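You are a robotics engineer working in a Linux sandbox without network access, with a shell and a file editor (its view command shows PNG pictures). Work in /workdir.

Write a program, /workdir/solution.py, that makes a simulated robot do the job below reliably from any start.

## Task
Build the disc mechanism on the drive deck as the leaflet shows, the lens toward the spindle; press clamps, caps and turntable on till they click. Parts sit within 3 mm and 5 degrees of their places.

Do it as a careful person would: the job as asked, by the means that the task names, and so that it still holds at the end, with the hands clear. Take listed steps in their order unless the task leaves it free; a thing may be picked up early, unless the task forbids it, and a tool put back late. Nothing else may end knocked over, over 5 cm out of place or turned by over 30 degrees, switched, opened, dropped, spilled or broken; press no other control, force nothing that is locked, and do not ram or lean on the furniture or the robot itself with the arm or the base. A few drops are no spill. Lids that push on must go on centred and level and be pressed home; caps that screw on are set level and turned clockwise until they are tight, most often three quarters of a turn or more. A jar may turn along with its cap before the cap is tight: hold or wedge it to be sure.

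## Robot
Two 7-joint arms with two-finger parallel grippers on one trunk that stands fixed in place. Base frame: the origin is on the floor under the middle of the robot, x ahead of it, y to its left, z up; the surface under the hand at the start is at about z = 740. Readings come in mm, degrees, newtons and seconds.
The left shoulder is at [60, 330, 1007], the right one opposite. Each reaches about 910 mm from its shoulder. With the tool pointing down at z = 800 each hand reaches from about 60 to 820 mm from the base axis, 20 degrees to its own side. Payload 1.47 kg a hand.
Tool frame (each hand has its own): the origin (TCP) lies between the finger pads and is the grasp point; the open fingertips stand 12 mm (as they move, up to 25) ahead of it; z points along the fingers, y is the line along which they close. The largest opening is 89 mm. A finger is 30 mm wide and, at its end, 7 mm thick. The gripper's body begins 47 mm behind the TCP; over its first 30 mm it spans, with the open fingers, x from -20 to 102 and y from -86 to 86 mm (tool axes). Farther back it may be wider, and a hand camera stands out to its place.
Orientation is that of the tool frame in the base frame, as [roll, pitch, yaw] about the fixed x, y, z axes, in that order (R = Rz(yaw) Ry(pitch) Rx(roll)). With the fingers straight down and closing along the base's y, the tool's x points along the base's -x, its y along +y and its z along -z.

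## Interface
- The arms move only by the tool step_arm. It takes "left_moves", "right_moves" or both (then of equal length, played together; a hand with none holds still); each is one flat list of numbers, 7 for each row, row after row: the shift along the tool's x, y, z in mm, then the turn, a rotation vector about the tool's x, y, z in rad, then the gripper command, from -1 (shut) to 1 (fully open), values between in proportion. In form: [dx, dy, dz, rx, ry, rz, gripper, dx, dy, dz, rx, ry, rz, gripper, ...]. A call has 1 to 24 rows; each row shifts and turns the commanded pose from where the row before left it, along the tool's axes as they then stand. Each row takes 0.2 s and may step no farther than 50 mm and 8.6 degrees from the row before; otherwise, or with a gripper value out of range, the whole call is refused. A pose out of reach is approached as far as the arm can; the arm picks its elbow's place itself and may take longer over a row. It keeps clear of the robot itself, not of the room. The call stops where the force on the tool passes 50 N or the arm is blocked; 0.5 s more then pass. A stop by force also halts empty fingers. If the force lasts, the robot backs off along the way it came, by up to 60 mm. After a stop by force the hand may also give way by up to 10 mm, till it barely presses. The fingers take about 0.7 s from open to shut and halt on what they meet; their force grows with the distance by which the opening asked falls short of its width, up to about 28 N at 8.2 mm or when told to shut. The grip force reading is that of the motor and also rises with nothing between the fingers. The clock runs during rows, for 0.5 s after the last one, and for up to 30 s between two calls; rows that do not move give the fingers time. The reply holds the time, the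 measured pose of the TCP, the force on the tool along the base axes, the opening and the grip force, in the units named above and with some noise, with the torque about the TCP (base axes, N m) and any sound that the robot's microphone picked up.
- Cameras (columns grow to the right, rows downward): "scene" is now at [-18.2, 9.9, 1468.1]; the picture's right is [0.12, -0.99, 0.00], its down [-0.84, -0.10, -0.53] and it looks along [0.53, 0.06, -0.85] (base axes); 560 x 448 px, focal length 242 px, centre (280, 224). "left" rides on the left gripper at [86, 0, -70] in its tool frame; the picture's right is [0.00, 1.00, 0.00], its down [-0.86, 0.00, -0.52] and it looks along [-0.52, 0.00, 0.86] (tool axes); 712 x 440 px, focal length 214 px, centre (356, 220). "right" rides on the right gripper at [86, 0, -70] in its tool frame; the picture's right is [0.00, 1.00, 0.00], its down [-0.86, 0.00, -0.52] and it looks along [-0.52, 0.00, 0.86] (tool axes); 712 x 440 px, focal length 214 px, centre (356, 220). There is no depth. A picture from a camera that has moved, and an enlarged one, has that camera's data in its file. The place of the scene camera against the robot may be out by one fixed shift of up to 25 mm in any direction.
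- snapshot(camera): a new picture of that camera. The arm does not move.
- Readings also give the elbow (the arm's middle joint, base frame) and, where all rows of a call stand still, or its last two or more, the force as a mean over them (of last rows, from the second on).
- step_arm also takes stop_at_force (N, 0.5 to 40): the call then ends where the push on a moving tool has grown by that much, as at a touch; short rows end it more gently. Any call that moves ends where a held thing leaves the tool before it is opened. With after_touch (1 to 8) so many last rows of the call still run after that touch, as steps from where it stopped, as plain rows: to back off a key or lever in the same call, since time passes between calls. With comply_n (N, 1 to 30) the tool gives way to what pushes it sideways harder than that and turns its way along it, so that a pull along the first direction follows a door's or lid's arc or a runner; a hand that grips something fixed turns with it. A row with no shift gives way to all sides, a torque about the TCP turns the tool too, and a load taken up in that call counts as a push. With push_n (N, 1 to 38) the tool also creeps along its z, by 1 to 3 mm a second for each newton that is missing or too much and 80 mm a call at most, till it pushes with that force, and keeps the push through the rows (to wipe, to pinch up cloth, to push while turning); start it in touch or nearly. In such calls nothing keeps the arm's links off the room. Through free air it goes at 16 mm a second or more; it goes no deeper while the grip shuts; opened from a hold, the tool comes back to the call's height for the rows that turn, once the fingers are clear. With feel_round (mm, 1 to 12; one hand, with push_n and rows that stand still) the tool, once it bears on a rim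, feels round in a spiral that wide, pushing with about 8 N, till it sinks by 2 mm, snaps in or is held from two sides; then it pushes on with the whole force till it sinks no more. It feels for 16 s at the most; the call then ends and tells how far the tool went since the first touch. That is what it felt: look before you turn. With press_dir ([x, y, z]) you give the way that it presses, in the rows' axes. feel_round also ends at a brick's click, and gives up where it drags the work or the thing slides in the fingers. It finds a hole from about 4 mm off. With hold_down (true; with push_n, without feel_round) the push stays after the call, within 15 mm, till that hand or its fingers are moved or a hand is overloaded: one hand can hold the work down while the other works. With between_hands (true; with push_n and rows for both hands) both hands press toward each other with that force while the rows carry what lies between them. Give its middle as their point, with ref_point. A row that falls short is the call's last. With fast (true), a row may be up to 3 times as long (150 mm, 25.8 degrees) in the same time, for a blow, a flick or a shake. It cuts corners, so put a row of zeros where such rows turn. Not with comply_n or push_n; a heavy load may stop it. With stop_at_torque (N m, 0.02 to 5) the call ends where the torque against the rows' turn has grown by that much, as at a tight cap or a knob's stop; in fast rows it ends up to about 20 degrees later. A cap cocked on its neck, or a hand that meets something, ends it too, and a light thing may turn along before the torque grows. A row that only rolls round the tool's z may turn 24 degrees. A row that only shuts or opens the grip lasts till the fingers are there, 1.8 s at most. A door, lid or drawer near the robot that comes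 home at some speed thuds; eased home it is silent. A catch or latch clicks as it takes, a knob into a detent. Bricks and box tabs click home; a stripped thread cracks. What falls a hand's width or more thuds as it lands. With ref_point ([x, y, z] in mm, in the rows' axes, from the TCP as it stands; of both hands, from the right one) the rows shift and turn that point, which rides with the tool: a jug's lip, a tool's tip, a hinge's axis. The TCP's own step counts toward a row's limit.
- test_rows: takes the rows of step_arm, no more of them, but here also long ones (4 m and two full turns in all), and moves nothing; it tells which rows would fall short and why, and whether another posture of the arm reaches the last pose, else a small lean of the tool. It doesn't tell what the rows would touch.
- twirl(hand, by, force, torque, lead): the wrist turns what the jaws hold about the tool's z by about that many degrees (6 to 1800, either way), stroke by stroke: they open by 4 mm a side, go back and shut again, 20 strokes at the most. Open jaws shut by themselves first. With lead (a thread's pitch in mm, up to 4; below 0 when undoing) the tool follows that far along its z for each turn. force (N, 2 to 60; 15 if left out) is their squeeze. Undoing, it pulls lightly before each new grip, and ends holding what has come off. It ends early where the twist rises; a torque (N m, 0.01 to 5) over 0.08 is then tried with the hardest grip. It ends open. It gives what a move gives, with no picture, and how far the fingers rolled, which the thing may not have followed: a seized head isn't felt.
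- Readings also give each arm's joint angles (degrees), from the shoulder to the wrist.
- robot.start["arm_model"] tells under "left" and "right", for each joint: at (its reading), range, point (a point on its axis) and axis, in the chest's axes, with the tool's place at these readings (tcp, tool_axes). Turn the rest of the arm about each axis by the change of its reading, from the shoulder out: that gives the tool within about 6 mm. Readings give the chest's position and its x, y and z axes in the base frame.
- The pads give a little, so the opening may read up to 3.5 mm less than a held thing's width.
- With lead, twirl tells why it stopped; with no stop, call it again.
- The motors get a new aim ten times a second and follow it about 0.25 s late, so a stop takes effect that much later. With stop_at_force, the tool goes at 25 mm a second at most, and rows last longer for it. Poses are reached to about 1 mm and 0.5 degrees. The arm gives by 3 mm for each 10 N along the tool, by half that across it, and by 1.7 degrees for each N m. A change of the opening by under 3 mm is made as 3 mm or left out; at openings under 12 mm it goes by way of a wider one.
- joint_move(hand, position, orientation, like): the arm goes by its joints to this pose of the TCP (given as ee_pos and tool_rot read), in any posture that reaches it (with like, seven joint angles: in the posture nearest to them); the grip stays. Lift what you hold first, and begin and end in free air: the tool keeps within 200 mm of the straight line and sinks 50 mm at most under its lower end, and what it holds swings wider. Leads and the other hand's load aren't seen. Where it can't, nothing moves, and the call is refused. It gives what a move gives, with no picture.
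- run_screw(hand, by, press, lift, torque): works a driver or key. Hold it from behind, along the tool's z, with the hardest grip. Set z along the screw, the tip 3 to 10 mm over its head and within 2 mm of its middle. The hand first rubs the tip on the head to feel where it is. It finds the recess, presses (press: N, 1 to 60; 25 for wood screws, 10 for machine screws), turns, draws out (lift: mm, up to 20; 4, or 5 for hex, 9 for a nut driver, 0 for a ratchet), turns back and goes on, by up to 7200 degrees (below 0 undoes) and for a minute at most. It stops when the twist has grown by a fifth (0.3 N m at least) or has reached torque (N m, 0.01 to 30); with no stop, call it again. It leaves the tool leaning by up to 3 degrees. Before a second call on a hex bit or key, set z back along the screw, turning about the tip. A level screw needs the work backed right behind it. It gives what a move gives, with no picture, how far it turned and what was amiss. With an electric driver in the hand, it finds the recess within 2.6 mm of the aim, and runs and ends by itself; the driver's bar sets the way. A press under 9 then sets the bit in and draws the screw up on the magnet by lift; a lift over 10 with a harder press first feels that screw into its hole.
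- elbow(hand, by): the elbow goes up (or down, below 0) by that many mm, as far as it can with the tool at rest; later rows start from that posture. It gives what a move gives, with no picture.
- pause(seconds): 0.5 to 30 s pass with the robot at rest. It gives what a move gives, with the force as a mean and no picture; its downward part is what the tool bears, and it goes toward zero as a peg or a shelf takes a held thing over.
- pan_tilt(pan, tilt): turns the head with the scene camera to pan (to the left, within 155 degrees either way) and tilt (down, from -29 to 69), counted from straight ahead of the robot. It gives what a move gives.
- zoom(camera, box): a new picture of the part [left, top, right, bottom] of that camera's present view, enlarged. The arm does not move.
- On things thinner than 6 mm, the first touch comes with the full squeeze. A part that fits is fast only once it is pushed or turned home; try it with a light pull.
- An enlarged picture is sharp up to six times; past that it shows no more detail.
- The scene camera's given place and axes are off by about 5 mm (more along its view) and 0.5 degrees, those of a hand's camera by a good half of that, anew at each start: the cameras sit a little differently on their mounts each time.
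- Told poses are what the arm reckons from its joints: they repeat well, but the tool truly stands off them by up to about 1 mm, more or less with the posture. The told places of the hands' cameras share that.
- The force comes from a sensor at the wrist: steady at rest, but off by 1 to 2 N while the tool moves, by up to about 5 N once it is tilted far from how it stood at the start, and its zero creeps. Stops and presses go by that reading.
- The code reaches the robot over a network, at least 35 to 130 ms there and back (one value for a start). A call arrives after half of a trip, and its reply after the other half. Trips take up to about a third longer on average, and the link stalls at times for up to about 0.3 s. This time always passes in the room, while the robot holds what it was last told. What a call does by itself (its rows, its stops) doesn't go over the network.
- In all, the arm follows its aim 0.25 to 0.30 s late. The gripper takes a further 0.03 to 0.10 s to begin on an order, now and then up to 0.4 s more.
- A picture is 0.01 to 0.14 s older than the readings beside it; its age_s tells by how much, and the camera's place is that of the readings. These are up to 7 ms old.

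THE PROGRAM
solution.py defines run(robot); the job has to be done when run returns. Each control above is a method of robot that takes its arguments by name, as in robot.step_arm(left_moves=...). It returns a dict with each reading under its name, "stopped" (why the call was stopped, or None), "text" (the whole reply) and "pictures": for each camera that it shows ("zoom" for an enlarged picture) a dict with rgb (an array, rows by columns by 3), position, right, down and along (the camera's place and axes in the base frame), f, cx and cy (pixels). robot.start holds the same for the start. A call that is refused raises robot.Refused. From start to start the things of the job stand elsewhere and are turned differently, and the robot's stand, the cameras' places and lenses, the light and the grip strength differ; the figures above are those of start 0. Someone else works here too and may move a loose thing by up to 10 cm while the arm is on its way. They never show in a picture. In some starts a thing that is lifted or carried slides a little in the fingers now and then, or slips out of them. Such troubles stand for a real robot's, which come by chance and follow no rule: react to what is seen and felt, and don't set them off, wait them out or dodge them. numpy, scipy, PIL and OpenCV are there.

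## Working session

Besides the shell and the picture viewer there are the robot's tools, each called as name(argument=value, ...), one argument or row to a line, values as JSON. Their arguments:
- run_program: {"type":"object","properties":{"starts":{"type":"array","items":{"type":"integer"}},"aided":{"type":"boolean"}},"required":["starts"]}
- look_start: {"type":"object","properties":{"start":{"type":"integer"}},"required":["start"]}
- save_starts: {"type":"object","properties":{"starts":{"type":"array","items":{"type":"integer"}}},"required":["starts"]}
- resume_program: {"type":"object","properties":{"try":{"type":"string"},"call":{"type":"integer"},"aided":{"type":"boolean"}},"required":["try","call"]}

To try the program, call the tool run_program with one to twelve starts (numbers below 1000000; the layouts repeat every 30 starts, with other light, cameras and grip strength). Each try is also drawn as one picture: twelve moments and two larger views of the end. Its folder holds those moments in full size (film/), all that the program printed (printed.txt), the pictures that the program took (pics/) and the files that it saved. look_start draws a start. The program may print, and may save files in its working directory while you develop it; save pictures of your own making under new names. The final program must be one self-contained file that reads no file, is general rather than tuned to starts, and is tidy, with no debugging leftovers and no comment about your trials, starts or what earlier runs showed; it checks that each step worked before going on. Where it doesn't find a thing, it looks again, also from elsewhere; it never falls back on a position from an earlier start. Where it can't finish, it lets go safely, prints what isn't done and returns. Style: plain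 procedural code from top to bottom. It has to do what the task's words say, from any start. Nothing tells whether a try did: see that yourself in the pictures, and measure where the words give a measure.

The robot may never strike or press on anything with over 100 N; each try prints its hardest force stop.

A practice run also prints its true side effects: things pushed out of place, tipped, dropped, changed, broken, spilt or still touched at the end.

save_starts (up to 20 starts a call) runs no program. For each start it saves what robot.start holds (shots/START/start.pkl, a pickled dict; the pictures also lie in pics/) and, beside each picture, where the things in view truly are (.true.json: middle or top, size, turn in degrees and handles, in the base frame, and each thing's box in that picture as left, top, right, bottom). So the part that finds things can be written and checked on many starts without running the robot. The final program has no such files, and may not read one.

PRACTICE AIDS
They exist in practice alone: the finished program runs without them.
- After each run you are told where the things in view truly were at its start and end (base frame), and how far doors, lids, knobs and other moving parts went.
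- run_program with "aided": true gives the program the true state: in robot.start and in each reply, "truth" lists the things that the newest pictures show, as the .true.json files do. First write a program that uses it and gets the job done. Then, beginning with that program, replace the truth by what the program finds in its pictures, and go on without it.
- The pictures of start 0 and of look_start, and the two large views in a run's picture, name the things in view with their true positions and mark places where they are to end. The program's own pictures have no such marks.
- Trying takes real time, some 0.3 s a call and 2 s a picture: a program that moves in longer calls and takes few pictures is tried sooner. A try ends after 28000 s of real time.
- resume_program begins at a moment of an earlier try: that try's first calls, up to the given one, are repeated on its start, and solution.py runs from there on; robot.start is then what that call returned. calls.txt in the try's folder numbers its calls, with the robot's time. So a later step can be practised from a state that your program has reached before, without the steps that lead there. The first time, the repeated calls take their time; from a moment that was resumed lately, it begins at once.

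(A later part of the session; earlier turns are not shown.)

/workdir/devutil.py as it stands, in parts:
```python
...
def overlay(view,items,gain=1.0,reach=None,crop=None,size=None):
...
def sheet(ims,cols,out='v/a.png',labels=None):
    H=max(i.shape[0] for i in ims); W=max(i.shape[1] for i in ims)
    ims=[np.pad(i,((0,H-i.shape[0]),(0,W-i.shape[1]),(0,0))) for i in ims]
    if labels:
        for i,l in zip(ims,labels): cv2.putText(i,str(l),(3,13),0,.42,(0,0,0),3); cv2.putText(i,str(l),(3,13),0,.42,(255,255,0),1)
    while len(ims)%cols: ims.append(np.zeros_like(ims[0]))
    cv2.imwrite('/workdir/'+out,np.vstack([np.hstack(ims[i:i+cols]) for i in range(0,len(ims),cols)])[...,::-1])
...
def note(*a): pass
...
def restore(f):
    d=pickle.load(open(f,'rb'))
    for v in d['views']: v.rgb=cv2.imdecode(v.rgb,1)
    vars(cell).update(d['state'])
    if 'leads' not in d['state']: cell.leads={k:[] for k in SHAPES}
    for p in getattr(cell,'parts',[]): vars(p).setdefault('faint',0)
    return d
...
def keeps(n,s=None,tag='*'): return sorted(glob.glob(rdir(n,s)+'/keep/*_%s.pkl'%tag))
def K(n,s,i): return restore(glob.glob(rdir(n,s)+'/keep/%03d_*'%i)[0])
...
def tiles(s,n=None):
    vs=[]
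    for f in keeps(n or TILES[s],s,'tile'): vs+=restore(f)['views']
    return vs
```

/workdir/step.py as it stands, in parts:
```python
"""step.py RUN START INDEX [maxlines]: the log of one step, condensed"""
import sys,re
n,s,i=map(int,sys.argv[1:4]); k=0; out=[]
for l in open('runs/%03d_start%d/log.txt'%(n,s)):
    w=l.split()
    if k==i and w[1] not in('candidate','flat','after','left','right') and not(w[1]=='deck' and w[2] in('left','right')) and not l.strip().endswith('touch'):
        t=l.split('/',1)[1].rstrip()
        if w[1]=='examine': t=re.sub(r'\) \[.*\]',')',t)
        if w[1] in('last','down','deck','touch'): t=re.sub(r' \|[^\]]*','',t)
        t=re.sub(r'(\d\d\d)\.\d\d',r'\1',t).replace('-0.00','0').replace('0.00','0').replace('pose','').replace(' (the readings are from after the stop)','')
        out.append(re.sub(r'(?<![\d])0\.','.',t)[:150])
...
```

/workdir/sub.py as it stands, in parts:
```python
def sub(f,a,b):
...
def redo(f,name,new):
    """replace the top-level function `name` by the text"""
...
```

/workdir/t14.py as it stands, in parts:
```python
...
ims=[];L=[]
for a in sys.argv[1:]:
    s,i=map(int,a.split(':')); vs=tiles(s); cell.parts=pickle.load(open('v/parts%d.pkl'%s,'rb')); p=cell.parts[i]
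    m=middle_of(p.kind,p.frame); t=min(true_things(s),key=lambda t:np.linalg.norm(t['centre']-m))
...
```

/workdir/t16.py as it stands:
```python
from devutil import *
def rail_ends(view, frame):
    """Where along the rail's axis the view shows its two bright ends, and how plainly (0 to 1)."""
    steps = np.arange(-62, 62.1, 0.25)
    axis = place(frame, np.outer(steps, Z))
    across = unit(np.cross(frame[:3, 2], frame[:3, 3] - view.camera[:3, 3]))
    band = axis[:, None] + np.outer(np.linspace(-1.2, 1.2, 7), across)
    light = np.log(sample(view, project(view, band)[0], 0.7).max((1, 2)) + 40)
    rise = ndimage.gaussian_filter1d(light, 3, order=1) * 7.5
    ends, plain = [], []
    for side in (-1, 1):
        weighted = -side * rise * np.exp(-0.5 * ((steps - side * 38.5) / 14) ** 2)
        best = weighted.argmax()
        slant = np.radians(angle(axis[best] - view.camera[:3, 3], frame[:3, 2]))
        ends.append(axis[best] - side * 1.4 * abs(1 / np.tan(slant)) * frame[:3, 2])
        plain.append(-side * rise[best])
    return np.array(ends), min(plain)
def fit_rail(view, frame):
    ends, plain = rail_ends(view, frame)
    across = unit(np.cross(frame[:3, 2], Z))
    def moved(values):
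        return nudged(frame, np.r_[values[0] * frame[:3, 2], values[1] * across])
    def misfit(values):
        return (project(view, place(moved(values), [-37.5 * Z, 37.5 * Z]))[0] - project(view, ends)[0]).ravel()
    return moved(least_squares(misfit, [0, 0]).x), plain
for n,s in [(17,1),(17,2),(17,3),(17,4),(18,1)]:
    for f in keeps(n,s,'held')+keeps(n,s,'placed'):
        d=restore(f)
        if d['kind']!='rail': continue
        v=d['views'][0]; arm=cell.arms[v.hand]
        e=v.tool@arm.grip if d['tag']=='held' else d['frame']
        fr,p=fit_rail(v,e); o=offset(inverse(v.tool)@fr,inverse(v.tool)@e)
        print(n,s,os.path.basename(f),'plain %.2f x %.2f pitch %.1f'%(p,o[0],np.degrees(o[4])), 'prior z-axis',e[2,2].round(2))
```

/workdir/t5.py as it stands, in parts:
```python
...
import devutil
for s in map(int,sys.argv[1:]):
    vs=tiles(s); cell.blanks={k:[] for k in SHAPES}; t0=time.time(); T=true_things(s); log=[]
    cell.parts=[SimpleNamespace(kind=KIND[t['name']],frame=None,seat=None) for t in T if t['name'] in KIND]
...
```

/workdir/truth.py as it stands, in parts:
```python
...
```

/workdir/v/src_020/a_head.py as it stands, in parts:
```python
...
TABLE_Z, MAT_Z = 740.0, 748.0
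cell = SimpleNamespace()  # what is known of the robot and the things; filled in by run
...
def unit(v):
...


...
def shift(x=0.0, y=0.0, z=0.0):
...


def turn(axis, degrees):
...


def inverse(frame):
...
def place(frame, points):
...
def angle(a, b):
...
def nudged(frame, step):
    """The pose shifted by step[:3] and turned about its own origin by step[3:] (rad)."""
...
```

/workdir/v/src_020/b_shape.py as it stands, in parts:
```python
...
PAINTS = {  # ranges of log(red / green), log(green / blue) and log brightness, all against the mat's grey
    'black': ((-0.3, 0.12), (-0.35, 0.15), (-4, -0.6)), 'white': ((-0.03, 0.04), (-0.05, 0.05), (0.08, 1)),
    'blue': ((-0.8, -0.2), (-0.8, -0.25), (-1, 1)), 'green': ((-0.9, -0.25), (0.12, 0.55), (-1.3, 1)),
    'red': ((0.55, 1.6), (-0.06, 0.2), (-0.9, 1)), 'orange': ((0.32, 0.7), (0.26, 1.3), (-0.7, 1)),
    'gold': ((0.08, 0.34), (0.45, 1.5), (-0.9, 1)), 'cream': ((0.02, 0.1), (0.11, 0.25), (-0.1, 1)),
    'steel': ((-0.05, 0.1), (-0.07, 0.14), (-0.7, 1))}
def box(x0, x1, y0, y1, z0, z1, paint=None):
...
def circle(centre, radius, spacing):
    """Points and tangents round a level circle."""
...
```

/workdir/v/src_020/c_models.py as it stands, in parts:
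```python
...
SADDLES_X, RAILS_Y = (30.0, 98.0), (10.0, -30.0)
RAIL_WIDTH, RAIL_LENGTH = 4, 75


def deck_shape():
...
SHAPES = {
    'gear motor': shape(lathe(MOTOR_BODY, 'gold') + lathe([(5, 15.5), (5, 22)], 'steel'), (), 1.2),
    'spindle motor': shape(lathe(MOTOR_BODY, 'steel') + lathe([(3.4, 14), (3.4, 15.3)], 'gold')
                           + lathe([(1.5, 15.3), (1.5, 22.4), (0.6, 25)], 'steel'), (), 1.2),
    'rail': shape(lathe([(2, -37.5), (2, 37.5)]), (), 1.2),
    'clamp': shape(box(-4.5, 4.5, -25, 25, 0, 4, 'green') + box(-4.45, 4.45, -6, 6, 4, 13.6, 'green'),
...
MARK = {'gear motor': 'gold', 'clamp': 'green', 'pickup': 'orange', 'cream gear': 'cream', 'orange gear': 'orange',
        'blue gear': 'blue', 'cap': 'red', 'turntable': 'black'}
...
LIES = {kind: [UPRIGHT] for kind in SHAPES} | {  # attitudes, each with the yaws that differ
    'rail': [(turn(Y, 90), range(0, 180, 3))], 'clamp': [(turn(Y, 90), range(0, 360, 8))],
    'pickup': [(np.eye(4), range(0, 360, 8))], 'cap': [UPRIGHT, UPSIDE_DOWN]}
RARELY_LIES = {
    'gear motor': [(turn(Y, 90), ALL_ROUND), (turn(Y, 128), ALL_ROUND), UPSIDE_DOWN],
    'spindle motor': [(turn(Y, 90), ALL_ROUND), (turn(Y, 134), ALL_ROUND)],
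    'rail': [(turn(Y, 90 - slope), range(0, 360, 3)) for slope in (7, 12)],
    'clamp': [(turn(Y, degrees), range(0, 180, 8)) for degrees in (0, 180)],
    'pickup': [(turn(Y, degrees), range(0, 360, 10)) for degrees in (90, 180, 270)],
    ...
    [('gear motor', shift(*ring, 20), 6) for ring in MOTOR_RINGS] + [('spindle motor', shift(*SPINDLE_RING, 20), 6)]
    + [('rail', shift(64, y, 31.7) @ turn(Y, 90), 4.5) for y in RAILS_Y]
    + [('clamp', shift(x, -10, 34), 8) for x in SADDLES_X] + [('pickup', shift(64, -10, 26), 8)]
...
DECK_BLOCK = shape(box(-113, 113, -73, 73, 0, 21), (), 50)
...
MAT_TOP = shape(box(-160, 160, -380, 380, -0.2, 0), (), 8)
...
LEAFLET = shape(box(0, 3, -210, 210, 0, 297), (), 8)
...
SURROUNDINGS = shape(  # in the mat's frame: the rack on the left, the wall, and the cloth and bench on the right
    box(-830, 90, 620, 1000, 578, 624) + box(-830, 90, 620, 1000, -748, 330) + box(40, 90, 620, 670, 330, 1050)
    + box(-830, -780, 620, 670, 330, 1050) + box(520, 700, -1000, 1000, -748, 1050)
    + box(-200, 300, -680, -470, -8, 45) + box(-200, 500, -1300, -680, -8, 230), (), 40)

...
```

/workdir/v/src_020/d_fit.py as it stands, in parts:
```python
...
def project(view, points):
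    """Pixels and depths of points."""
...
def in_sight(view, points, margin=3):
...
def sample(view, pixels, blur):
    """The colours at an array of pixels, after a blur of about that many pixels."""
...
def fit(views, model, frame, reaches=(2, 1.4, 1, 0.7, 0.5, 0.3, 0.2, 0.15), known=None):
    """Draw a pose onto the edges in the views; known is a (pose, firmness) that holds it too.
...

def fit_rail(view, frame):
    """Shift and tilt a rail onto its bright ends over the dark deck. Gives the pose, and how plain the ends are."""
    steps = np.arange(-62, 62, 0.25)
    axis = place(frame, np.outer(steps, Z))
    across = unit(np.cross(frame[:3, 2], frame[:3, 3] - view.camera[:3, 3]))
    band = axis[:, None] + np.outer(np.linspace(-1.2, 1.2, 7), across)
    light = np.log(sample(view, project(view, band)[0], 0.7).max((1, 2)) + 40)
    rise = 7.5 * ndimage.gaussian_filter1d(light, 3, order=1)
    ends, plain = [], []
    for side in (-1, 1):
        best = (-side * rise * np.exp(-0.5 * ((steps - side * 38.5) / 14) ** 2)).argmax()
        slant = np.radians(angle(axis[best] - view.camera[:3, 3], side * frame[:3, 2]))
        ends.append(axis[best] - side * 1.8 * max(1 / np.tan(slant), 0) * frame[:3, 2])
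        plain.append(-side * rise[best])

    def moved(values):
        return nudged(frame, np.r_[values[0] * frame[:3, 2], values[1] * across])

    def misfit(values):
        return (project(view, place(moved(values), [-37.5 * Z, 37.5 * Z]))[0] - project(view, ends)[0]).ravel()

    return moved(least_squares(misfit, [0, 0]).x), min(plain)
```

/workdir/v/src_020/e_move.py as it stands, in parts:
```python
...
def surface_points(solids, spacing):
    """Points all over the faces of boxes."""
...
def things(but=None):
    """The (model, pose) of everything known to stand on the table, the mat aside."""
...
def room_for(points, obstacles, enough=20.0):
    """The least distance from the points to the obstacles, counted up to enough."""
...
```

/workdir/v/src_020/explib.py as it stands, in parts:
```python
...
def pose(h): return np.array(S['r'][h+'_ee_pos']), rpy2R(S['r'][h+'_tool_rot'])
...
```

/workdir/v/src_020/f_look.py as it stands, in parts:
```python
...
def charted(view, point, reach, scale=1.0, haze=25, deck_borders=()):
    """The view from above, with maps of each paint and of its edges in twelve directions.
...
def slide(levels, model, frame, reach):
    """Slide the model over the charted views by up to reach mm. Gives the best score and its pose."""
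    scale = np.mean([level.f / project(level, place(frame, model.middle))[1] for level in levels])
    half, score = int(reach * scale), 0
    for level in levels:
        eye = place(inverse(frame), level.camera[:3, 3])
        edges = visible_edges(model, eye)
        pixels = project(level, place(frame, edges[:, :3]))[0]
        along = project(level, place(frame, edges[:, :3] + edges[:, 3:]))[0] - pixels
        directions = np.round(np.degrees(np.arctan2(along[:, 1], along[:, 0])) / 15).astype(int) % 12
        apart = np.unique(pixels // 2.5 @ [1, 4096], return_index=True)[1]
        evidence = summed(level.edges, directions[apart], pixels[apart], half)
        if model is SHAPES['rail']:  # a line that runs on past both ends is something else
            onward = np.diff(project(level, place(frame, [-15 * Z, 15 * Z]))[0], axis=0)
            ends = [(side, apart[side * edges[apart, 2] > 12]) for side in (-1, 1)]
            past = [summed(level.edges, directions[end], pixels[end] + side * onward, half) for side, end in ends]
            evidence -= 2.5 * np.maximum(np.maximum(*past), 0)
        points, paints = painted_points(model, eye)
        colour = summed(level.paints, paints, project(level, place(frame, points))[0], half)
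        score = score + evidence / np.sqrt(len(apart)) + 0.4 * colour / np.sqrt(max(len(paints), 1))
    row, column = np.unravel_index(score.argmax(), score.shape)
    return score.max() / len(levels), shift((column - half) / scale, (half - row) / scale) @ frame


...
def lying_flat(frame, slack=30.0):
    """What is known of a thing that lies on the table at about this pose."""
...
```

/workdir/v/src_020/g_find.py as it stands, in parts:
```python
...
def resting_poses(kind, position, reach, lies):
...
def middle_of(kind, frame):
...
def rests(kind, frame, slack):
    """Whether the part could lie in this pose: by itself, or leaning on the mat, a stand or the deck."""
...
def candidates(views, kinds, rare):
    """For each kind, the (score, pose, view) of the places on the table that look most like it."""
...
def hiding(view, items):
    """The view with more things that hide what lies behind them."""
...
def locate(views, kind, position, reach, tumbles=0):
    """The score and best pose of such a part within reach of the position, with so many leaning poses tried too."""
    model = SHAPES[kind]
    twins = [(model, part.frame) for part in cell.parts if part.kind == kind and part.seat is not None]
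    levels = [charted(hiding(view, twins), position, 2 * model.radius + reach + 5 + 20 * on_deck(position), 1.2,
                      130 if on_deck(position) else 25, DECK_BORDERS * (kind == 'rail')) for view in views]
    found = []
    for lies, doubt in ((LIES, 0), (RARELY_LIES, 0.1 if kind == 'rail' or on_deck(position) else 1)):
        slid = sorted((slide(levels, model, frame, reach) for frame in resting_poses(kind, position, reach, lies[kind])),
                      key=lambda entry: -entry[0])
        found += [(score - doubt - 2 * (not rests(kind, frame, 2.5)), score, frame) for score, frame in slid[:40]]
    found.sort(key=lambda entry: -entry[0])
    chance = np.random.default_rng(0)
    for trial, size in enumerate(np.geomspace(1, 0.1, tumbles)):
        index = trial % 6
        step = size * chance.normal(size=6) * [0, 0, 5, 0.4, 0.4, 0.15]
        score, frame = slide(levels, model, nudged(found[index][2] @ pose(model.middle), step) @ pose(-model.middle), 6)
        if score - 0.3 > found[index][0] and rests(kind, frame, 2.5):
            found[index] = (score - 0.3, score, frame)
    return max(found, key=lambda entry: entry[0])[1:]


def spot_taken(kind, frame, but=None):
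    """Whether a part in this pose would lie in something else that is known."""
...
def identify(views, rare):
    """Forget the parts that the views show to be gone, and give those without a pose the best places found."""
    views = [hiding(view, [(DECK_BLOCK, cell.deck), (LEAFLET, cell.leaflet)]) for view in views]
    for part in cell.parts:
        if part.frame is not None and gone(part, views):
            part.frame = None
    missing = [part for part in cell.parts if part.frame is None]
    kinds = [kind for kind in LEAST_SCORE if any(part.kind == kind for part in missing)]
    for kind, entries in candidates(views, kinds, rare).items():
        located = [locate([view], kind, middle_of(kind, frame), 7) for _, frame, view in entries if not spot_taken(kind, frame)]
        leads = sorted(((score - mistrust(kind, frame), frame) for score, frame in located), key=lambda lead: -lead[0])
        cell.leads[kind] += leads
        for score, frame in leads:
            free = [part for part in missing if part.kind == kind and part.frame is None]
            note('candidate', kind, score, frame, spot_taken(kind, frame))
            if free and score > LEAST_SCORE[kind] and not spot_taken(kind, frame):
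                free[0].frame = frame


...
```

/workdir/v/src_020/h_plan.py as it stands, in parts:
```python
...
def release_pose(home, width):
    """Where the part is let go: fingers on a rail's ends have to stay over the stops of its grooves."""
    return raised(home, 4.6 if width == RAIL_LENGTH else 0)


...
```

View /workdir/v/a.png

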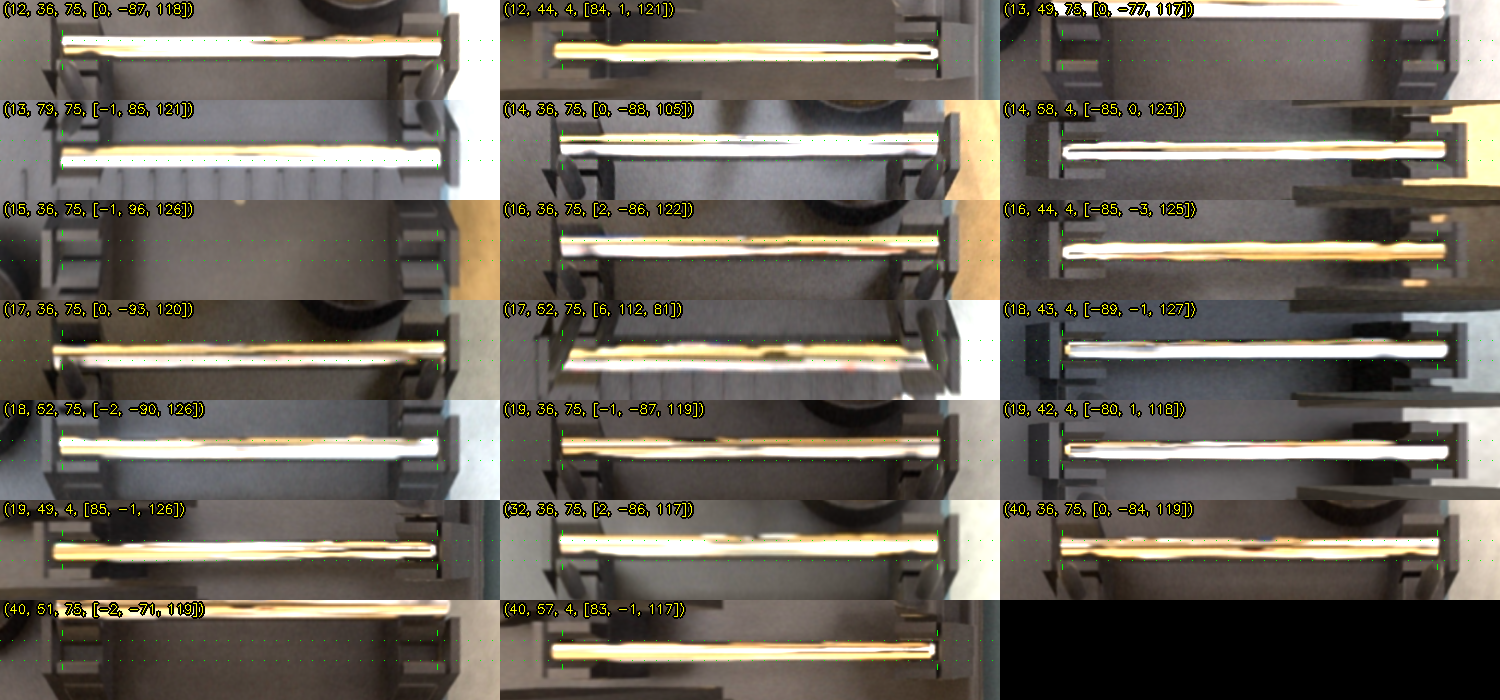

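```bash
cd /workdir && export OMP_NUM_THREADS=1 OPENBLAS_NUM_THREADS=1 && cat > /tmp/e4.py <<'EOF'
import sys; sys.path.insert(0,'/workdir')
from sub import *
redo('d_fit.py','fit_rail','''
def rail_ends(view, frame):
    """The ends of the bright streak that a rail near this pose makes over the dark deck, and how plain they are."""
    steps, sideways = np.arange(-62, 62, 0.25), np.arange(-32, 33) * 0.25
    across = unit(np.cross(frame[:3, 2], frame[:3, 3] - view.camera[:3, 3]))
    grid = place(frame, np.outer(steps, Z))[:, None] + np.outer(sideways, across)
    light = np.log(ndimage.uniform_filter1d(sample(view, project(view, grid)[0], 0.7).max(2), 13, axis=1) + 40)
    streak = light - np.maximum(np.roll(light, 14, 1), np.roll(light, -14, 1))
    rows = np.arange(len(steps))
    lines = [np.round(np.interp(steps, (-38, 38), ends)).astype(int) for ends in product(range(16, 49), repeat=2)]
    columns = max(lines, key=lambda columns: streak[rows, columns][np.abs(steps) < 36].sum())
    rise = 7.5 * ndimage.gaussian_filter1d(light[rows, columns], 3, order=1)
    ends, plain = [], []
    for side in (-1, 1):
        best = (-side * rise * np.exp(-0.5 * ((steps - side * 38.5) / 14) ** 2)).argmax()
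        end = grid[best, columns[best]]
        slant = np.radians(angle(end - view.camera[:3, 3], side * frame[:3, 2]))
        ends.append(end - side * 1.8 * max(1 / np.tan(slant), 0) * frame[:3, 2])
        plain.append(-side * rise[best])
    return np.array(ends), min(plain)


def fit_rail(view, frame):
    """Shift and tilt a rail that the view shows lengthwise onto its ends, if they are plain."""
    ends, plain = rail_ends(view, frame)
    across = unit(np.cross(frame[:3, 2], frame[:3, 3] - view.camera[:3, 3]))

    def moved(values):
        return nudged(frame, np.r_[values[0] * frame[:3, 2], values[1] * across])

    def misfit(values):
        return (project(view, place(moved(values), RAIL_ENDS))[0] - project(view, ends)[0]).ravel()

    return moved(least_squares(misfit, [0, 0]).x) if plain > 0.3 else frame


def rail_lies(view, frame):
    """Whether the view shows a rail in just this pose."""
    ends, plain = rail_ends(view, frame)
    off = place(inverse(frame), ends) - RAIL_ENDS
    note('rail', plain, np.linalg.norm(off[:, :2], axis=1), off[:, 2].mean(), off[1, 2] - off[0, 2])
    return plain > 0.3 and np.linalg.norm(off[:, :2], axis=1).max() < 1.7 and abs(off[:, 2].mean()) < 2 and np.ptp(off[:, 2]) < 1.4
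''')
sub('c_models.py','RAIL_WIDTH, RAIL_LENGTH = 4, 75\n','RAIL_WIDTH, RAIL_LENGTH = 4, 75\nRAIL_ENDS = np.outer((-0.5, 0.5), RAIL_LENGTH * Z)\n')
sub('c_models.py',"shift(64, y, 31.7) @ turn(Y, 90), 4.5)","shift(64, y, 32.3) @ turn(Y, 90), 4)")
sub('h_plan.py','4.6 if width','4.2 if width')
EOF
python3 /tmp/e4.py; cat > t21.py <<'EOF'
from devutil import *
import devutil
np.set_printoptions(precision=1,suppress=True)
log=[]; devutil.note=lambda *a: log.append('%.1f %s %.1f %.1f'%a[1:])
for run,S in ((20,(12,13,14,15,16,17,18,19,32,40)),(19,(0,3,4,5,6,7,8,9,10,11))):
 for s in S:
  out=[]
  for f in sorted(keeps(run,s,'placed')+keeps(run,s,'examine')):
    d=restore(f)
    if d['kind']!='rail': continue
    i=int(f.split('/')[-1][:3])
    if d['tag']=='placed': dk=K(run,s,i-1)['deck']; p=d['frame'][:3,3]
    else:
        dk=cell.deck; p=d['position']
    l=place(inverse(dk),p); y=10 if l[1]>-10 else -30
    if abs(l[1]-y)>6 or abs(l[0]-64)>8: continue
    o='k%d%s'%(i,d['tag'][0])
    for v in d['views']:
        ok=rail_lies(v,dk@shift(64,y,32.3)@turn(Y,90)); o+=(' +' if ok else ' NO ')+log[-1]
    out.append(o)
  print(s,'; '.join(out))
EOF
python3 t21.py
```

```text
12 k36p +0.8 [0.3 0.3] 0.2 -0.9; k37e +0.9 [0.2 0. ] 0.2 -0.8 +0.9 [0.3 0. ] -0.8 -0.9; k44p +0.5 [0.5 0.2] 0.4 -0.8
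13 k42e +0.8 [0.2 0. ] 0.5 -0.9 +0.9 [0.2 0.3] 0.4 -0.4; k49p NO 0.2 [3.2 3. ] -0.1 1.3; k50e NO 0.2 [0.3 0.7] 0.4 -1.6 NO 0.7 [4.  3.2] 1.0 2.1; k63e NO 0.8 [2.5 2.5] 2.5 -1.1 NO 0.8 [2.5 2.5] 2.5 -0.4; k79p +0.9 [0.7 0.7] -0.0 -0.9; k80e +0.8 [0.8 0.8] -0.1 -0.9 +0.9 [0.5 0.5] -0.0 -0.5
14 k36p +0.8 [0.5 0.5] -0.3 -1.0; k37e +0.8 [1.  0.8] 1.2 -0.8 +0.9 [0.5 0.3] 0.6 -0.6; k58p +0.5 [0.  0.2] -0.5 -1.1
15 k36p NO 0.2 [3.5 3.5] -1.9 2.9; k37e NO 0.2 [0.2 2.5] 3.1 1.9 NO 0.2 [3.2 3.3] 6.4 -11.9
16 k36p +0.8 [0.3 0.5] -0.2 -0.9; k37e +0.8 [0.5 0.5] -0.5 -0.8 +0.8 [0.5 0.5] -0.3 -0.8; k44p +0.6 [0.  0.2] -0.5 -1.0
17 k36p NO 0.6 [1.5 0.7] -0.4 2.3; k52p NO 0.5 [0.3 0.3] -0.4 -4.9; k53e +0.8 [0.5 0.2] -0.3 -0.8 +0.7 [0.  0.3] -0.3 -0.8
18 k35e NO 0.2 [1.7 0.5] -1.1 2.1 NO 0.3 [1.2 1.5] -5.5 -12.7; k43p +0.6 [0.  0.2] -0.0 -1.1; k52p +0.8 [0. 0.] -0.3 -0.9; k53e +0.8 [0.7 0.5] 1.0 -1.1 +0.7 [0.5 0.5] 0.7 -0.8
19 k36p +0.8 [0. 0.] -0.0 -0.9; k37e +0.8 [1.5 1.5] 1.4 -1.1 +0.8 [1.2 1.3] 1.6 -0.6; k42p +0.6 [0. 0.] -0.2 -0.8; k49p +0.7 [0.3 0. ] 0.1 -0.8
32 k36p +0.8 [0.5 0.5] -0.2 -0.9; k37e +0.8 [0.5 0.3] -0.6 -0.8 +0.8 [1.  0.2] -0.3 -0.8
40 k36p +0.8 [0. 0.] -0.1 -0.7; k37e +0.8 [0.  0.2] 0.1 -0.6 +0.8 [0. 0.] -0.2 -0.8; k51p NO 0.1 [2.8 2.5] 0.1 1.2; k52e NO 0.7 [3.5 3.7] -0.2 2.1 NO 0.1 [1.  0.8] 0.5 -1.8; k57p +0.8 [0.3 0.2] -0.1 -0.9
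0 k40p +0.6 [0.3 0.3] 0.2 -0.6; k51p +0.7 [0.  0.2] -0.4 -0.8
3 k38p +0.7 [0.  0.2] 0.5 -0.9; k47p +0.8 [0. 0.] 0.1 -1.3
4 k36p +0.7 [0.  0.3] -0.2 -1.1; k43p +0.7 [0.  0.2] -0.1 -1.3
5 k52p +0.7 [0. 0.] -0.5 -0.6; k70p +0.7 [0. 0.] -0.6 -0.6
6 k44p +0.6 [0.3 0.3] 0.1 -1.3; k55p +0.7 [0. 0.] 0.4 -1.3
7 k36p +0.8 [0.3 0.2] -0.2 -1.1; k47p +0.7 [0. 0.] 0.1 -0.8
8 k39e +0.8 [0.5 0.5] -0.6 -1.1 +0.8 [0.7 0.8] -0.8 -0.8; k48p +0.6 [0.  0.3] 0.5 -0.5
9 k36p +0.7 [0.3 0.3] -0.0 -1.0; k57p +0.7 [0.5 0.2] 0.5 -1.0
10 k46p +0.6 [0.2 0.2] 0.4 -0.8; k53p +0.7 [0.5 0.5] 0.2 -0.8
11 k36p +0.7 [0.3 0.2] 0.4 -0.8; k43p +0.8 [0. 0.] -0.1 -0.8
```

```bash
cd /workdir && export OMP_NUM_THREADS=1 OPENBLAS_NUM_THREADS=1 && sed -i 's/^RAIL_ENDS = .*/RAIL_ENDS = np.outer((-37, 37), Z)  # where its bright side ends/' src/c_models.py; grep "candidate rail\|candidate pickup" runs/020_start14/log.txt | head -8 | cut -c1-120; python3 step.py 20 14 4 200 | grep "examine\|searched\|plan" | cut -c1-120 | sed -n '1,6p;19,30p'; echo; grep "candidate pickup" runs/020_start18/log.txt | head -12 | cut -c1-120; python3 step.py 20 18 7 200 | grep "examine\|searched\|plan" | cut -c1-120 | head -9; echo; python3 step.py 20 32 4 200 | grep "searched" | cut -c1-120 | head -8; grep "candidate rail" runs/020_start32/log.txt | sed -n '5,16p' | cut -c1-120; python3 - <<'EOF'
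from devutil import *
ims=[]
d=restore([f for f in keeps(20,14,'examine') if int(f.split('/')[-1][:3])>38][0]); ims+=[overlay(d['views'][0],[(SHAPES[p.kind],p.frame) for p in cell.parts if p.frame is not None])]
E=[f for f in keeps(20,18,'examine') if restore(f)['kind']=='pickup']
for f in E[:2]: d=restore(f); ims+=[overlay(d['views'][0],[(SHAPES[p.kind],p.frame) for p in cell.parts if p.frame is not None])]
d=K(20,32,42); v=min(d['views'],key=lambda v:np.linalg.norm(project(v,[690,59,742])[0]-[356,220])); ims.append(overlay(v,[(SHAPES['rail'],shift(690,59,742)@turn(Z,98)@turn(Y,90)),(LEAFLET,cell.leaflet)]))
print(place(inverse(cell.mat),[690,59,742]),place(inverse(cell.leaflet),[690,59,742]))
sheet(ims,2)
EOF
```

```text
212/c82/k8 candidate pickup 8.42 pose([507.26 -401.74 748.00] z[0.00 0.00 1.00] h112.0) False
212/c82/k8 candidate pickup 3.34 pose([514.65 -395.10 761.60] z[0.50 -0.87 0.00] h-60.0) True
212/c82/k8 candidate pickup 1.27 pose([495.14 -402.00 748.00] z[0.00 0.00 1.00] h120.0) True
215/c82/k8 candidate rail 4.97 pose([635.10 -235.41 754.46] z[0.40 0.91 0.12] h66.0) False
215/c82/k8 candidate rail 3.83 pose([411.74 -330.52 749.90] z[0.71 0.71 0.00] h45.0) False
215/c82/k8 candidate rail 3.79 pose([580.58 -329.21 749.90] z[-0.16 0.99 0.00] h99.0) False
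215/c82/k8 candidate rail 3.66 pose([363.78 -199.95 741.90] z[0.05 1.00 0.00] h87.0) False
215/c82/k8 candidate rail 3.64 pose([554.74 -276.73 749.90] z[-0.26 0.97 0.00] h105.0) True
c238/k39 examine rail 4.05 .47 1.00 ([421 -325 751] z[.74 .67 .07] h42.1) 0
c238/k39 examine rail 4.05 .47 1.00 ([421 -325 751] z[.74 .67 .07] h42.1) 1200
c243/k40 searched rail ([354 -89.28 741] z[.05 1.00 0] h87.0)
c249/k41 examine rail 3.18 .31 1.00 ([355 -81.48 740] z[.02 1.00 .01] h88.0) 0
c249/k41 examine rail 3.18 .31 1.00 ([355 -81.48 740] z[.02 1.00 .01] h88.0) 1200
c253/k42 searched rail ([370 -285 741] z[0 1.00 0] h90.0)
c303/k51 examine rail 4.11 .39 1.00 ([553 -266 749] z[-.25 .97 0] h105.6) 0
c303/k51 examine rail 4.11 .39 1.00 ([553 -266 749] z[-.25 .97 0] h105.6) 1200
c307/k52 searched rail ([580 -328 749] z[-.16 .99 0] h99.0)
c317/k53 examine rail 4.59 .65 1.00 ([580 -328 749] z[-.17 .99 0] h100.6) 0
c317/k53 plan right 14.53 12.50 True ([580 -328 772] z[0 0 -1.00] h-80.4)

219/c82/k8 candidate pickup 8.44 pose([519.68 -432.64 747.09] z[-0.06 -0.37 0.93] h14.4) False
219/c82/k8 candidate pickup 2.90 pose([536.44 -428.58 746.93] z[-0.06 -0.37 0.93] h-169.4) True
219/c82/k8 candidate pickup 1.07 pose([522.67 240.09 748.00] z[0.00 0.00 1.00] h-176.0) False
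1075/c487/k70 candidate pickup 2.57 pose([458.66 -495.10 753.60] z[0.94 0.34 -0.00] h20.0) False
1075/c487/k70 candidate pickup 0.26 pose([448.78 -495.75 740.00] z[0.00 0.00 1.00] h-80.0) False
1075/c487/k70 candidate pickup -1.13 pose([531.07 -443.04 745.19] z[-0.06 -0.37 0.93] h79.9) False
1148/c518/k79 candidate pickup 1.24 pose([524.33 265.64 767.30] z[0.00 0.00 -1.00] h-100.0) False
1148/c518/k79 candidate pickup 1.06 pose([519.69 252.67 748.00] z[0.00 0.00 1.00] h-136.0) False
1148/c518/k79 candidate pickup 0.46 pose([521.57 306.53 748.00] z[0.00 0.00 1.00] h-8.0) False
1163/c518/k79 candidate pickup 0.84 pose([525.39 232.44 748.00] z[0.00 0.00 1.00] h160.0) False
1163/c518/k79 candidate pickup 0.61 pose([526.45 241.55 748.00] z[0.00 0.00 1.00] h-160.0) False
1163/c518/k79 candidate pickup 0.36 pose([520.61 296.73 748.00] z[0.00 0.00 1.00] h168.0) False
c482/k69 examine pickup -.16 .14 .64 ([512 -421 744] z[.08 .01 1.00] h-97.3) 0
c482/k69 examine pickup .79 .08 .98 ([510 -411 767] z[.27 .13 -.96] h101.7) 1200
c518/k79 searched pickup ([458 -495 753] z[.94 .34 0] h20.0)
c526/k80 examine pickup 7.90 .36 .93 ([465 -505 739] z[0 -.01 1.00] h15.8) 0
c526/k80 examine pickup 7.90 .36 .93 ([465 -505 739] z[0 -.01 1.00] h15.8) 1200
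c560/k90 searched pickup ([462 -495 740] z[0 0 1.00] h16.0)
c568/k91 examine pickup 8.24 .51 .66 ([465 -505 739] z[-.02 0 1.00] h15.6) 0
c568/k91 examine pickup 8.24 .51 .66 ([465 -505 739] z[-.02 0 1.00] h15.6) 1200
c602/k101 searched pickup ([525 265 767] z[0 0 -1.00] h-100.0)

c267/k42 searched rail ([251 185 741] z[-.89 .45 0] h153.0)
c292/k46 searched rail ([619 108 815] z[-.30 .93 .21] h108.0)
c321/k50 searched rail ([644 62.41 807] z[-.10 .99 0] h96.0)
c343/k54 searched rail ([637 115 805] z[-.21 .97 .12] h102.0)
c365/k58 searched rail ([239 286 749] z[-.91 .35 .21] h159.0)
c416/k71 searched rail ([390 386 741] z[.98 .21 0] h12.0)
c472/k84 searched rail ([295 372 741] z[.98 .21 0] h12.0)
c526/k97 searched rail ([704 -91.35 741] z[-.05 1.00 0] h93.0)
614/c267/k42 candidate rail 3.24 pose([251.12 185.14 741.90] z[-0.89 0.45 0.00] h153.0) False
614/c267/k42 candidate rail 1.52 pose([611.09 245.54 741.90] z[-0.31 0.95 0.00] h108.0) False
677/c280/k44 candidate rail 1.86 pose([315.62 73.04 749.90] z[0.67 0.74 0.00] h48.0) False
677/c280/k44 candidate rail 1.50 pose([264.93 285.35 741.90] z[-0.31 0.95 0.00] h108.0) False
677/c280/k44 candidate rail 1.45 pose([449.57 232.02 749.90] z[0.54 0.84 0.00] h57.0) False
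677/c280/k44 candidate rail 1.42 pose([424.54 205.88 749.90] z[0.78 0.63 0.00] h39.0) False
677/c280/k44 candidate rail 1.33 pose([445.27 176.24 749.90] z[-0.91 0.41 0.00] h156.0) True
726/c280/k44 candidate rail 1.86 pose([315.62 73.04 749.90] z[0.67 0.74 0.00] h48.0) False
726/c280/k44 candidate rail 1.59 pose([297.07 51.21 746.46] z[0.58 0.80 0.12] h54.0) False
726/c280/k44 candidate rail 1.50 pose([264.93 285.35 741.90] z[-0.31 0.95 0.00] h108.0) False
726/c280/k44 candidate rail 1.45 pose([449.57 232.02 749.90] z[0.54 0.84 0.00] h57.0) False
726/c280/k44 candidate rail 1.42 pose([424.54 205.88 749.90] z[0.78 0.63 0.00] h39.0) False
[206.91650526   2.65411443  -5.99409554] [ 1.97980148 84.67154547 -2.33215087]
```

View /workdir/v/a.png

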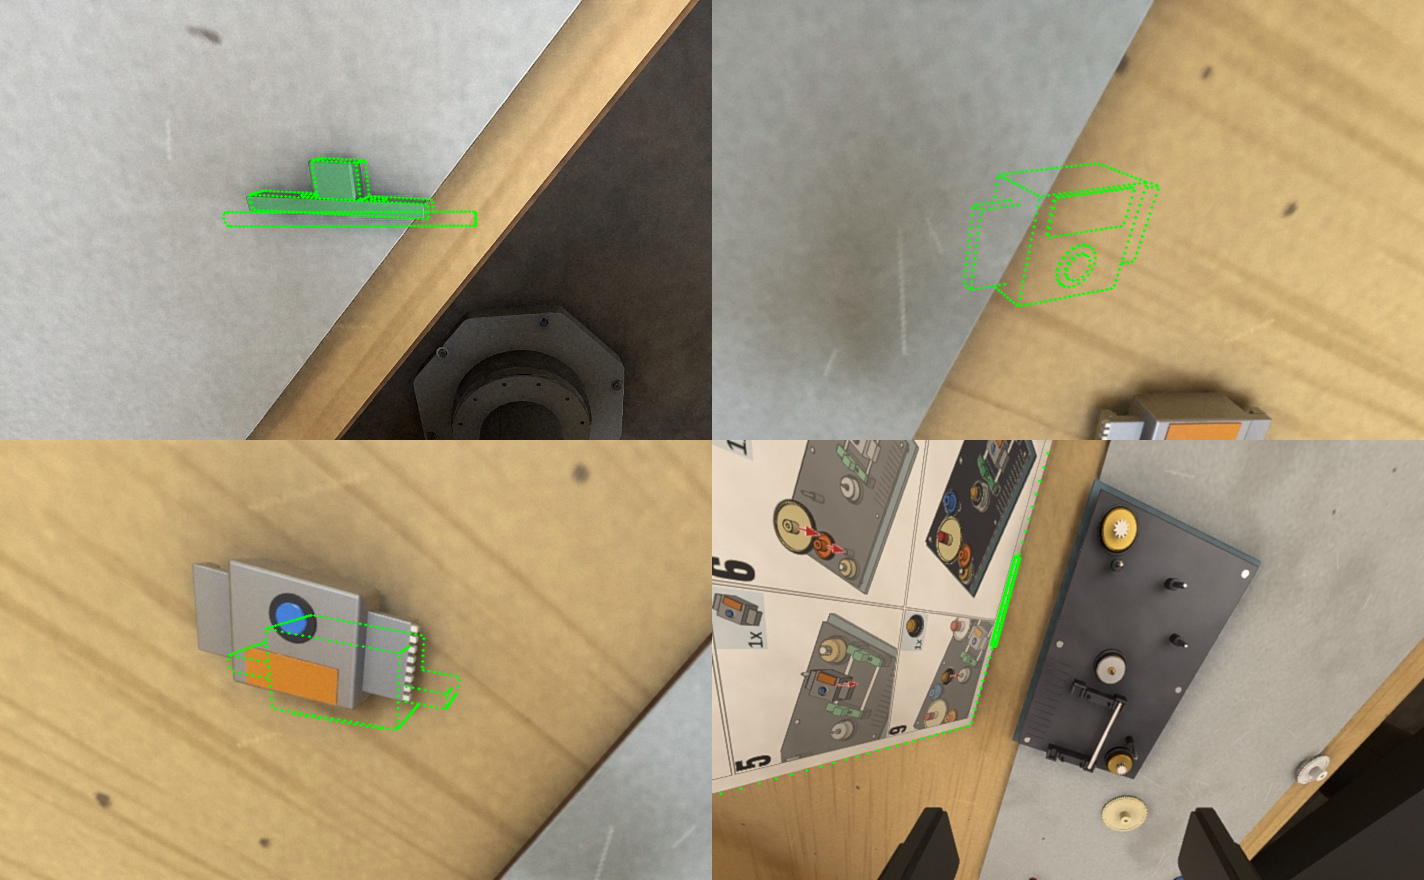

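```bash
cd /workdir && export OMP_NUM_THREADS=1 OPENBLAS_NUM_THREADS=1
python3 - <<'EOF'
from devutil import *
ims=[];L=[]
for s in (12,13,14,15,16,17,18,19):
    d=restore(keeps(20,s,'overview')[0]); V=d['views']; restore(keeps(20,s,'step')[0])
    g=np.stack(np.meshgrid(np.arange(420,-260,-2.),np.arange(-340,-740,-2.),[-8],indexing='ij'),-1)[:,:,0]
    P=place(cell.mat,g); v=max([v for v in V if v.hand=='right'],key=lambda v:in_sight(v,P.reshape(-1,3)[::37]).mean())
    im=sample(v,project(v,P)[0],.5).astype('u1').copy(); im[::6,65]=(0,255,0); im[::6,105]=(255,0,0); im[312,::6]=(0,255,0)
    ims.append(im); L.append(s)
    if s==14: print(place(inverse(cell.mat),[[354,-89,741],[370,-285,741],[363.8,-200,742]]).round())
sheet(ims,8,labels=L)
EOF
```

```text
[[-195.  -30.   -7.]
 [-186. -227.   -7.]
 [-189. -142.   -6.]]
```

View /workdir/v/a.png

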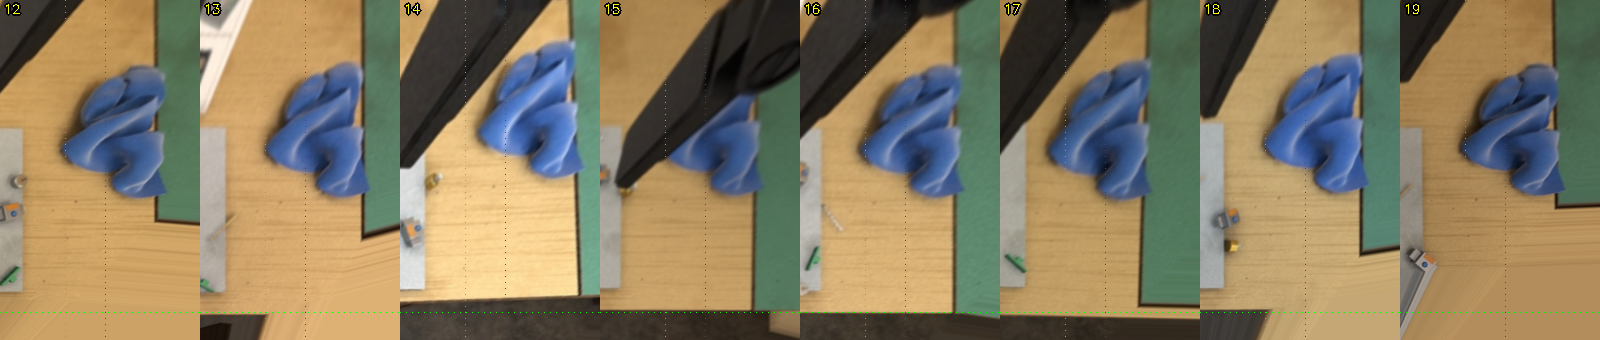

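```bash
cd /workdir && export OMP_NUM_THREADS=1 OPENBLAS_NUM_THREADS=1; python3 - <<'EOF'
from devutil import *
vs=tiles(14,20); restore(keeps(20,14,'step')[0])
vs=[hiding(v,[(DECK_BLOCK,cell.deck),(LEAFLET,cell.leaflet)]) for v in vs]
ims=[];L=[];E=[]
for sc,fr,v in candidates(vs,['rail'],False)['rail']:
    s2,f2=locate([v],'rail',fr[:3,3],7)
    lv=charted(v,fr[:3,3],87,1.2); im=(lv.rgb*(0.5+0.5*lv.seen[...,None])).astype('u1').copy()
    for p in project(lv,place(f2,RAIL_ENDS))[0]: cv2.circle(im,tuple(p.round().astype(int).tolist()),5,(0,255,0),1)
    ims.append(im); L.append('%.1f %.1f'%(sc,s2)); E.append(np.repeat(np.clip(lv.edges.max(0)*255,0,255).astype('u1')[...,None],3,2))
sheet(ims+E,6,labels=L)
EOF
```

```text
(no output)
```

View /workdir/v/a.png

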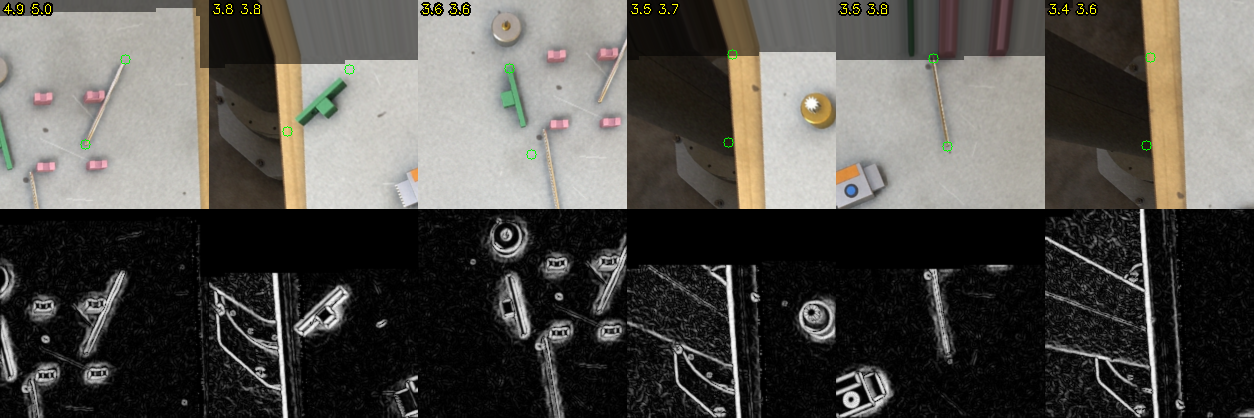

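```bash
cd /workdir && export OMP_NUM_THREADS=1 OPENBLAS_NUM_THREADS=1 && cat > /tmp/e5.py <<'EOF'
import sys; sys.path.insert(0,'/workdir')
from sub import *
sub('f_look.py','evidence -= 2.5 * np.maximum(np.maximum(*past), 0)','evidence -= 2.5 * ndimage.maximum_filter(np.maximum(*past), 4).clip(0)')
sub('g_find.py','''    twins = [(model, part.frame) for part in cell.parts if part.kind == kind and part.seat is not None]
''','''    twins = [(SHAPES[part.kind], part.frame) for part in cell.parts if part.frame is not None
             and (part.kind == kind and part.seat is not None or (kind, part.kind) == ('rail', 'clamp'))]
''')
redo('g_find.py','candidates','''
def best_view(views, position):
    """The view that shows most of what lies round the position, from nearest."""
    square = np.r_[position[:2], MAT_Z] + surface_points(box(-60, 60, -60, 60, 0, 20), 20)
    return max(views, key=lambda view: in_sight(view, square).mean() - 0.002 * np.linalg.norm(view.camera[:3, 3] - position))


def candidates(views, kinds, rare):
    """For each kind, the few places on the table that look most like it."""
    scored = {kind: [] for kind in kinds}
    for x, y in product(range(-168, 230, 64), range(-504, 540, 64)):
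        centre = place(cell.mat, [x, y, 0])
        level = charted(best_view(views, centre), centre, 110)
        shown = ndimage.uniform_filter(level.paints[:, 55:-55, 55:-55], (1, 4, 4)).max((1, 2)) > 0.5
        for kind in kinds:
            if level.seen[70:-70, 70:-70].any() and (kind not in MARK or shown[list(PAINTS).index(MARK[kind])]):
                frames = resting_poses(kind, centre, 32, LIES[kind] + RARELY_LIES[kind] * rare)
                slid = [slide([level], SHAPES[kind], frame, 38) for frame in frames]
                scored[kind] += [(score, middle_of(kind, frame)) for score, frame in slid if rests(kind, frame, 3.5)]
    found = {kind: [] for kind in kinds}
    for kind in kinds:
        for _, position in sorted(scored[kind], key=lambda entry: -entry[0]):
            if len(found[kind]) < 8 and all(np.linalg.norm(position - kept) > 18 for kept in found[kind]):
                found[kind].append(position)
    return found
''')
sub('g_find.py','''    for kind, entries in candidates(views, kinds, rare).items():
        located = [locate([view], kind, middle_of(kind, frame), 7) for _, frame, view in entries if not spot_taken(kind, frame)]
''','''    for kind, positions in candidates(views, kinds, rare).items():
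        positions = [position for position in positions if room_for(position[None], things()) > 0]
        located = [locate([best_view(views, position)], kind, position, 7) for position in positions]
''')
sub('c_models.py','box(-200, 300, -680, -470, -8, 45)','box(70, 300, -680, -475, -8, 45) + box(25, 70, -680, -540, -8, 45)')
EOF
python3 /tmp/e5.py; python3 - <<'EOF'
s=open('/workdir/t5.py').read()
s=s.replace("for s in map(int,sys.argv[1:]):\n    vs=tiles(s);","for a in sys.argv[1:]:\n    n,s=map(int,a.split(':')); vs=tiles(s,n); cell.mat=fit([hiding(v,[(DECK_BLOCK,cell.deck)]) for v in vs],MAT_TOP,cell.mat,(6,4,3,2,1.5,1,.7),lying_flat(cell.mat))[0]; cell.leads={k:[] for k in SHAPES};").replace('true_things(s)','true_things(s%30)')
open('/workdir/t5.py','w').write(s)
EOF
(python3 t5.py 19:0 19:3 19:4 19:5 19:6 19:7 19:8 19:9 19:10 19:11 > o1.txt 2>&1 & python3 t5.py 20:12 20:13 20:14 20:15 20:16 20:17 20:18 20:19 20:32 20:40 > o2.txt 2>&1; wait); cat o1.txt o2.txt
```

```text
0 38 s spin 6.4|; rail 4.8 3.8|1.1; pick 6.4|1.8; whit 7.9|3.0
3 37 s spin 6.5|; rail 6.8 3.7|3.7 WRONG [208. 201.]; pick 7.8|; whit 6.7|3.1
4 38 s spin 6.1|; rail 6.2 6.0|3.3; pick 8.1|1.2; whit 7.8|3.0
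5 40 s spin 4.3|; rail 5.9 3.9|3.3; pick 8.4|1.4; whit 7.6|3.0
6 37 s spin 6.3|; rail 6.7 4.4(d3)|2.2; pick 6.5|0.9; whit 6.9|3.0
7 36 s spin 6.7|1.0; rail 5.3 4.3|3.2; pick 7.8|1.3; whit 7.9|2.4
8 39 s spin 7.1|; rail 5.0 3.9(d3)|1.6; pick 7.5|1.4; whit 7.1|3.2
9 39 s spin 6.2|; rail 6.1 5.4(d15)|1.9; pick 8.0|1.6; whit 6.9|3.0
10 39 s spin 6.1|; rail 4.0 3.8|3.1; pick 7.9|1.3; whit 7.6|4.9
11 39 s spin 5.4|3.5; rail 5.6 4.4(d3)|3.0; pick 6.9|2.0; whit 7.8|3.0
12 38 s spin 4.8|; rail 6.1 5.6(d4)|1.9; pick 8.6|2.4; whit 7.3|3.0
13 41 s spin 5.8|; rail 5.7 4.7(d3)|3.3; pick 7.2|; whit 8.3|4.6
14 42 s spin 5.1|; rail 4.9(d5)|7.5 MISS WRONG [ 259. -187.]; pick 8.4|4.5; whit 8.3|5.3
15 38 s spin 3.1|; rail 6.0 5.8(d4)|3.7; pick 7.5|1.4; whit 5.8|3.0
16 39 s spin 6.1|; rail 4.3(d4) 3.1(d6)|1.4; pick 7.2|1.9; whit 7.6|3.1
17 44 s spin 4.6|; rail 6.4 5.5(d3)|3.3; pick 7.6|2.1; whit 8.0|2.9
18 47 s gear 5.9|3.8 MISS WRONG [134. 500.]; spin | MISS; rail 5.4(d3)|2.1 MISS WRONG [ 233. -130.]; clam 7.5|1.4 MISS WRONG [ 135. -151.]; pick -0.5(d15)|1.1 WRONG [-136.  294.]; whit 6.8|3.2
19 40 s spin 5.8|; rail 5.4 5.1(d4)|2.7; pick 7.5|1.8; whit 6.8|3.2
32 44 s gear |3.1 MISS WRONG [ 267. -348.]; spin | MISS; rail 0.2(d16)|1.7 MISS WRONG [ 194. -145.]; pick 7.1|1.3; whit 6.7|3.1
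40 41 s gear |2.5 MISS WRONG [133. 484.]; spin | MISS; rail 3.5(d5)|2.4 MISS WRONG [  30. -362.]; pick 8.0|1.3; whit 7.3|3.1
```

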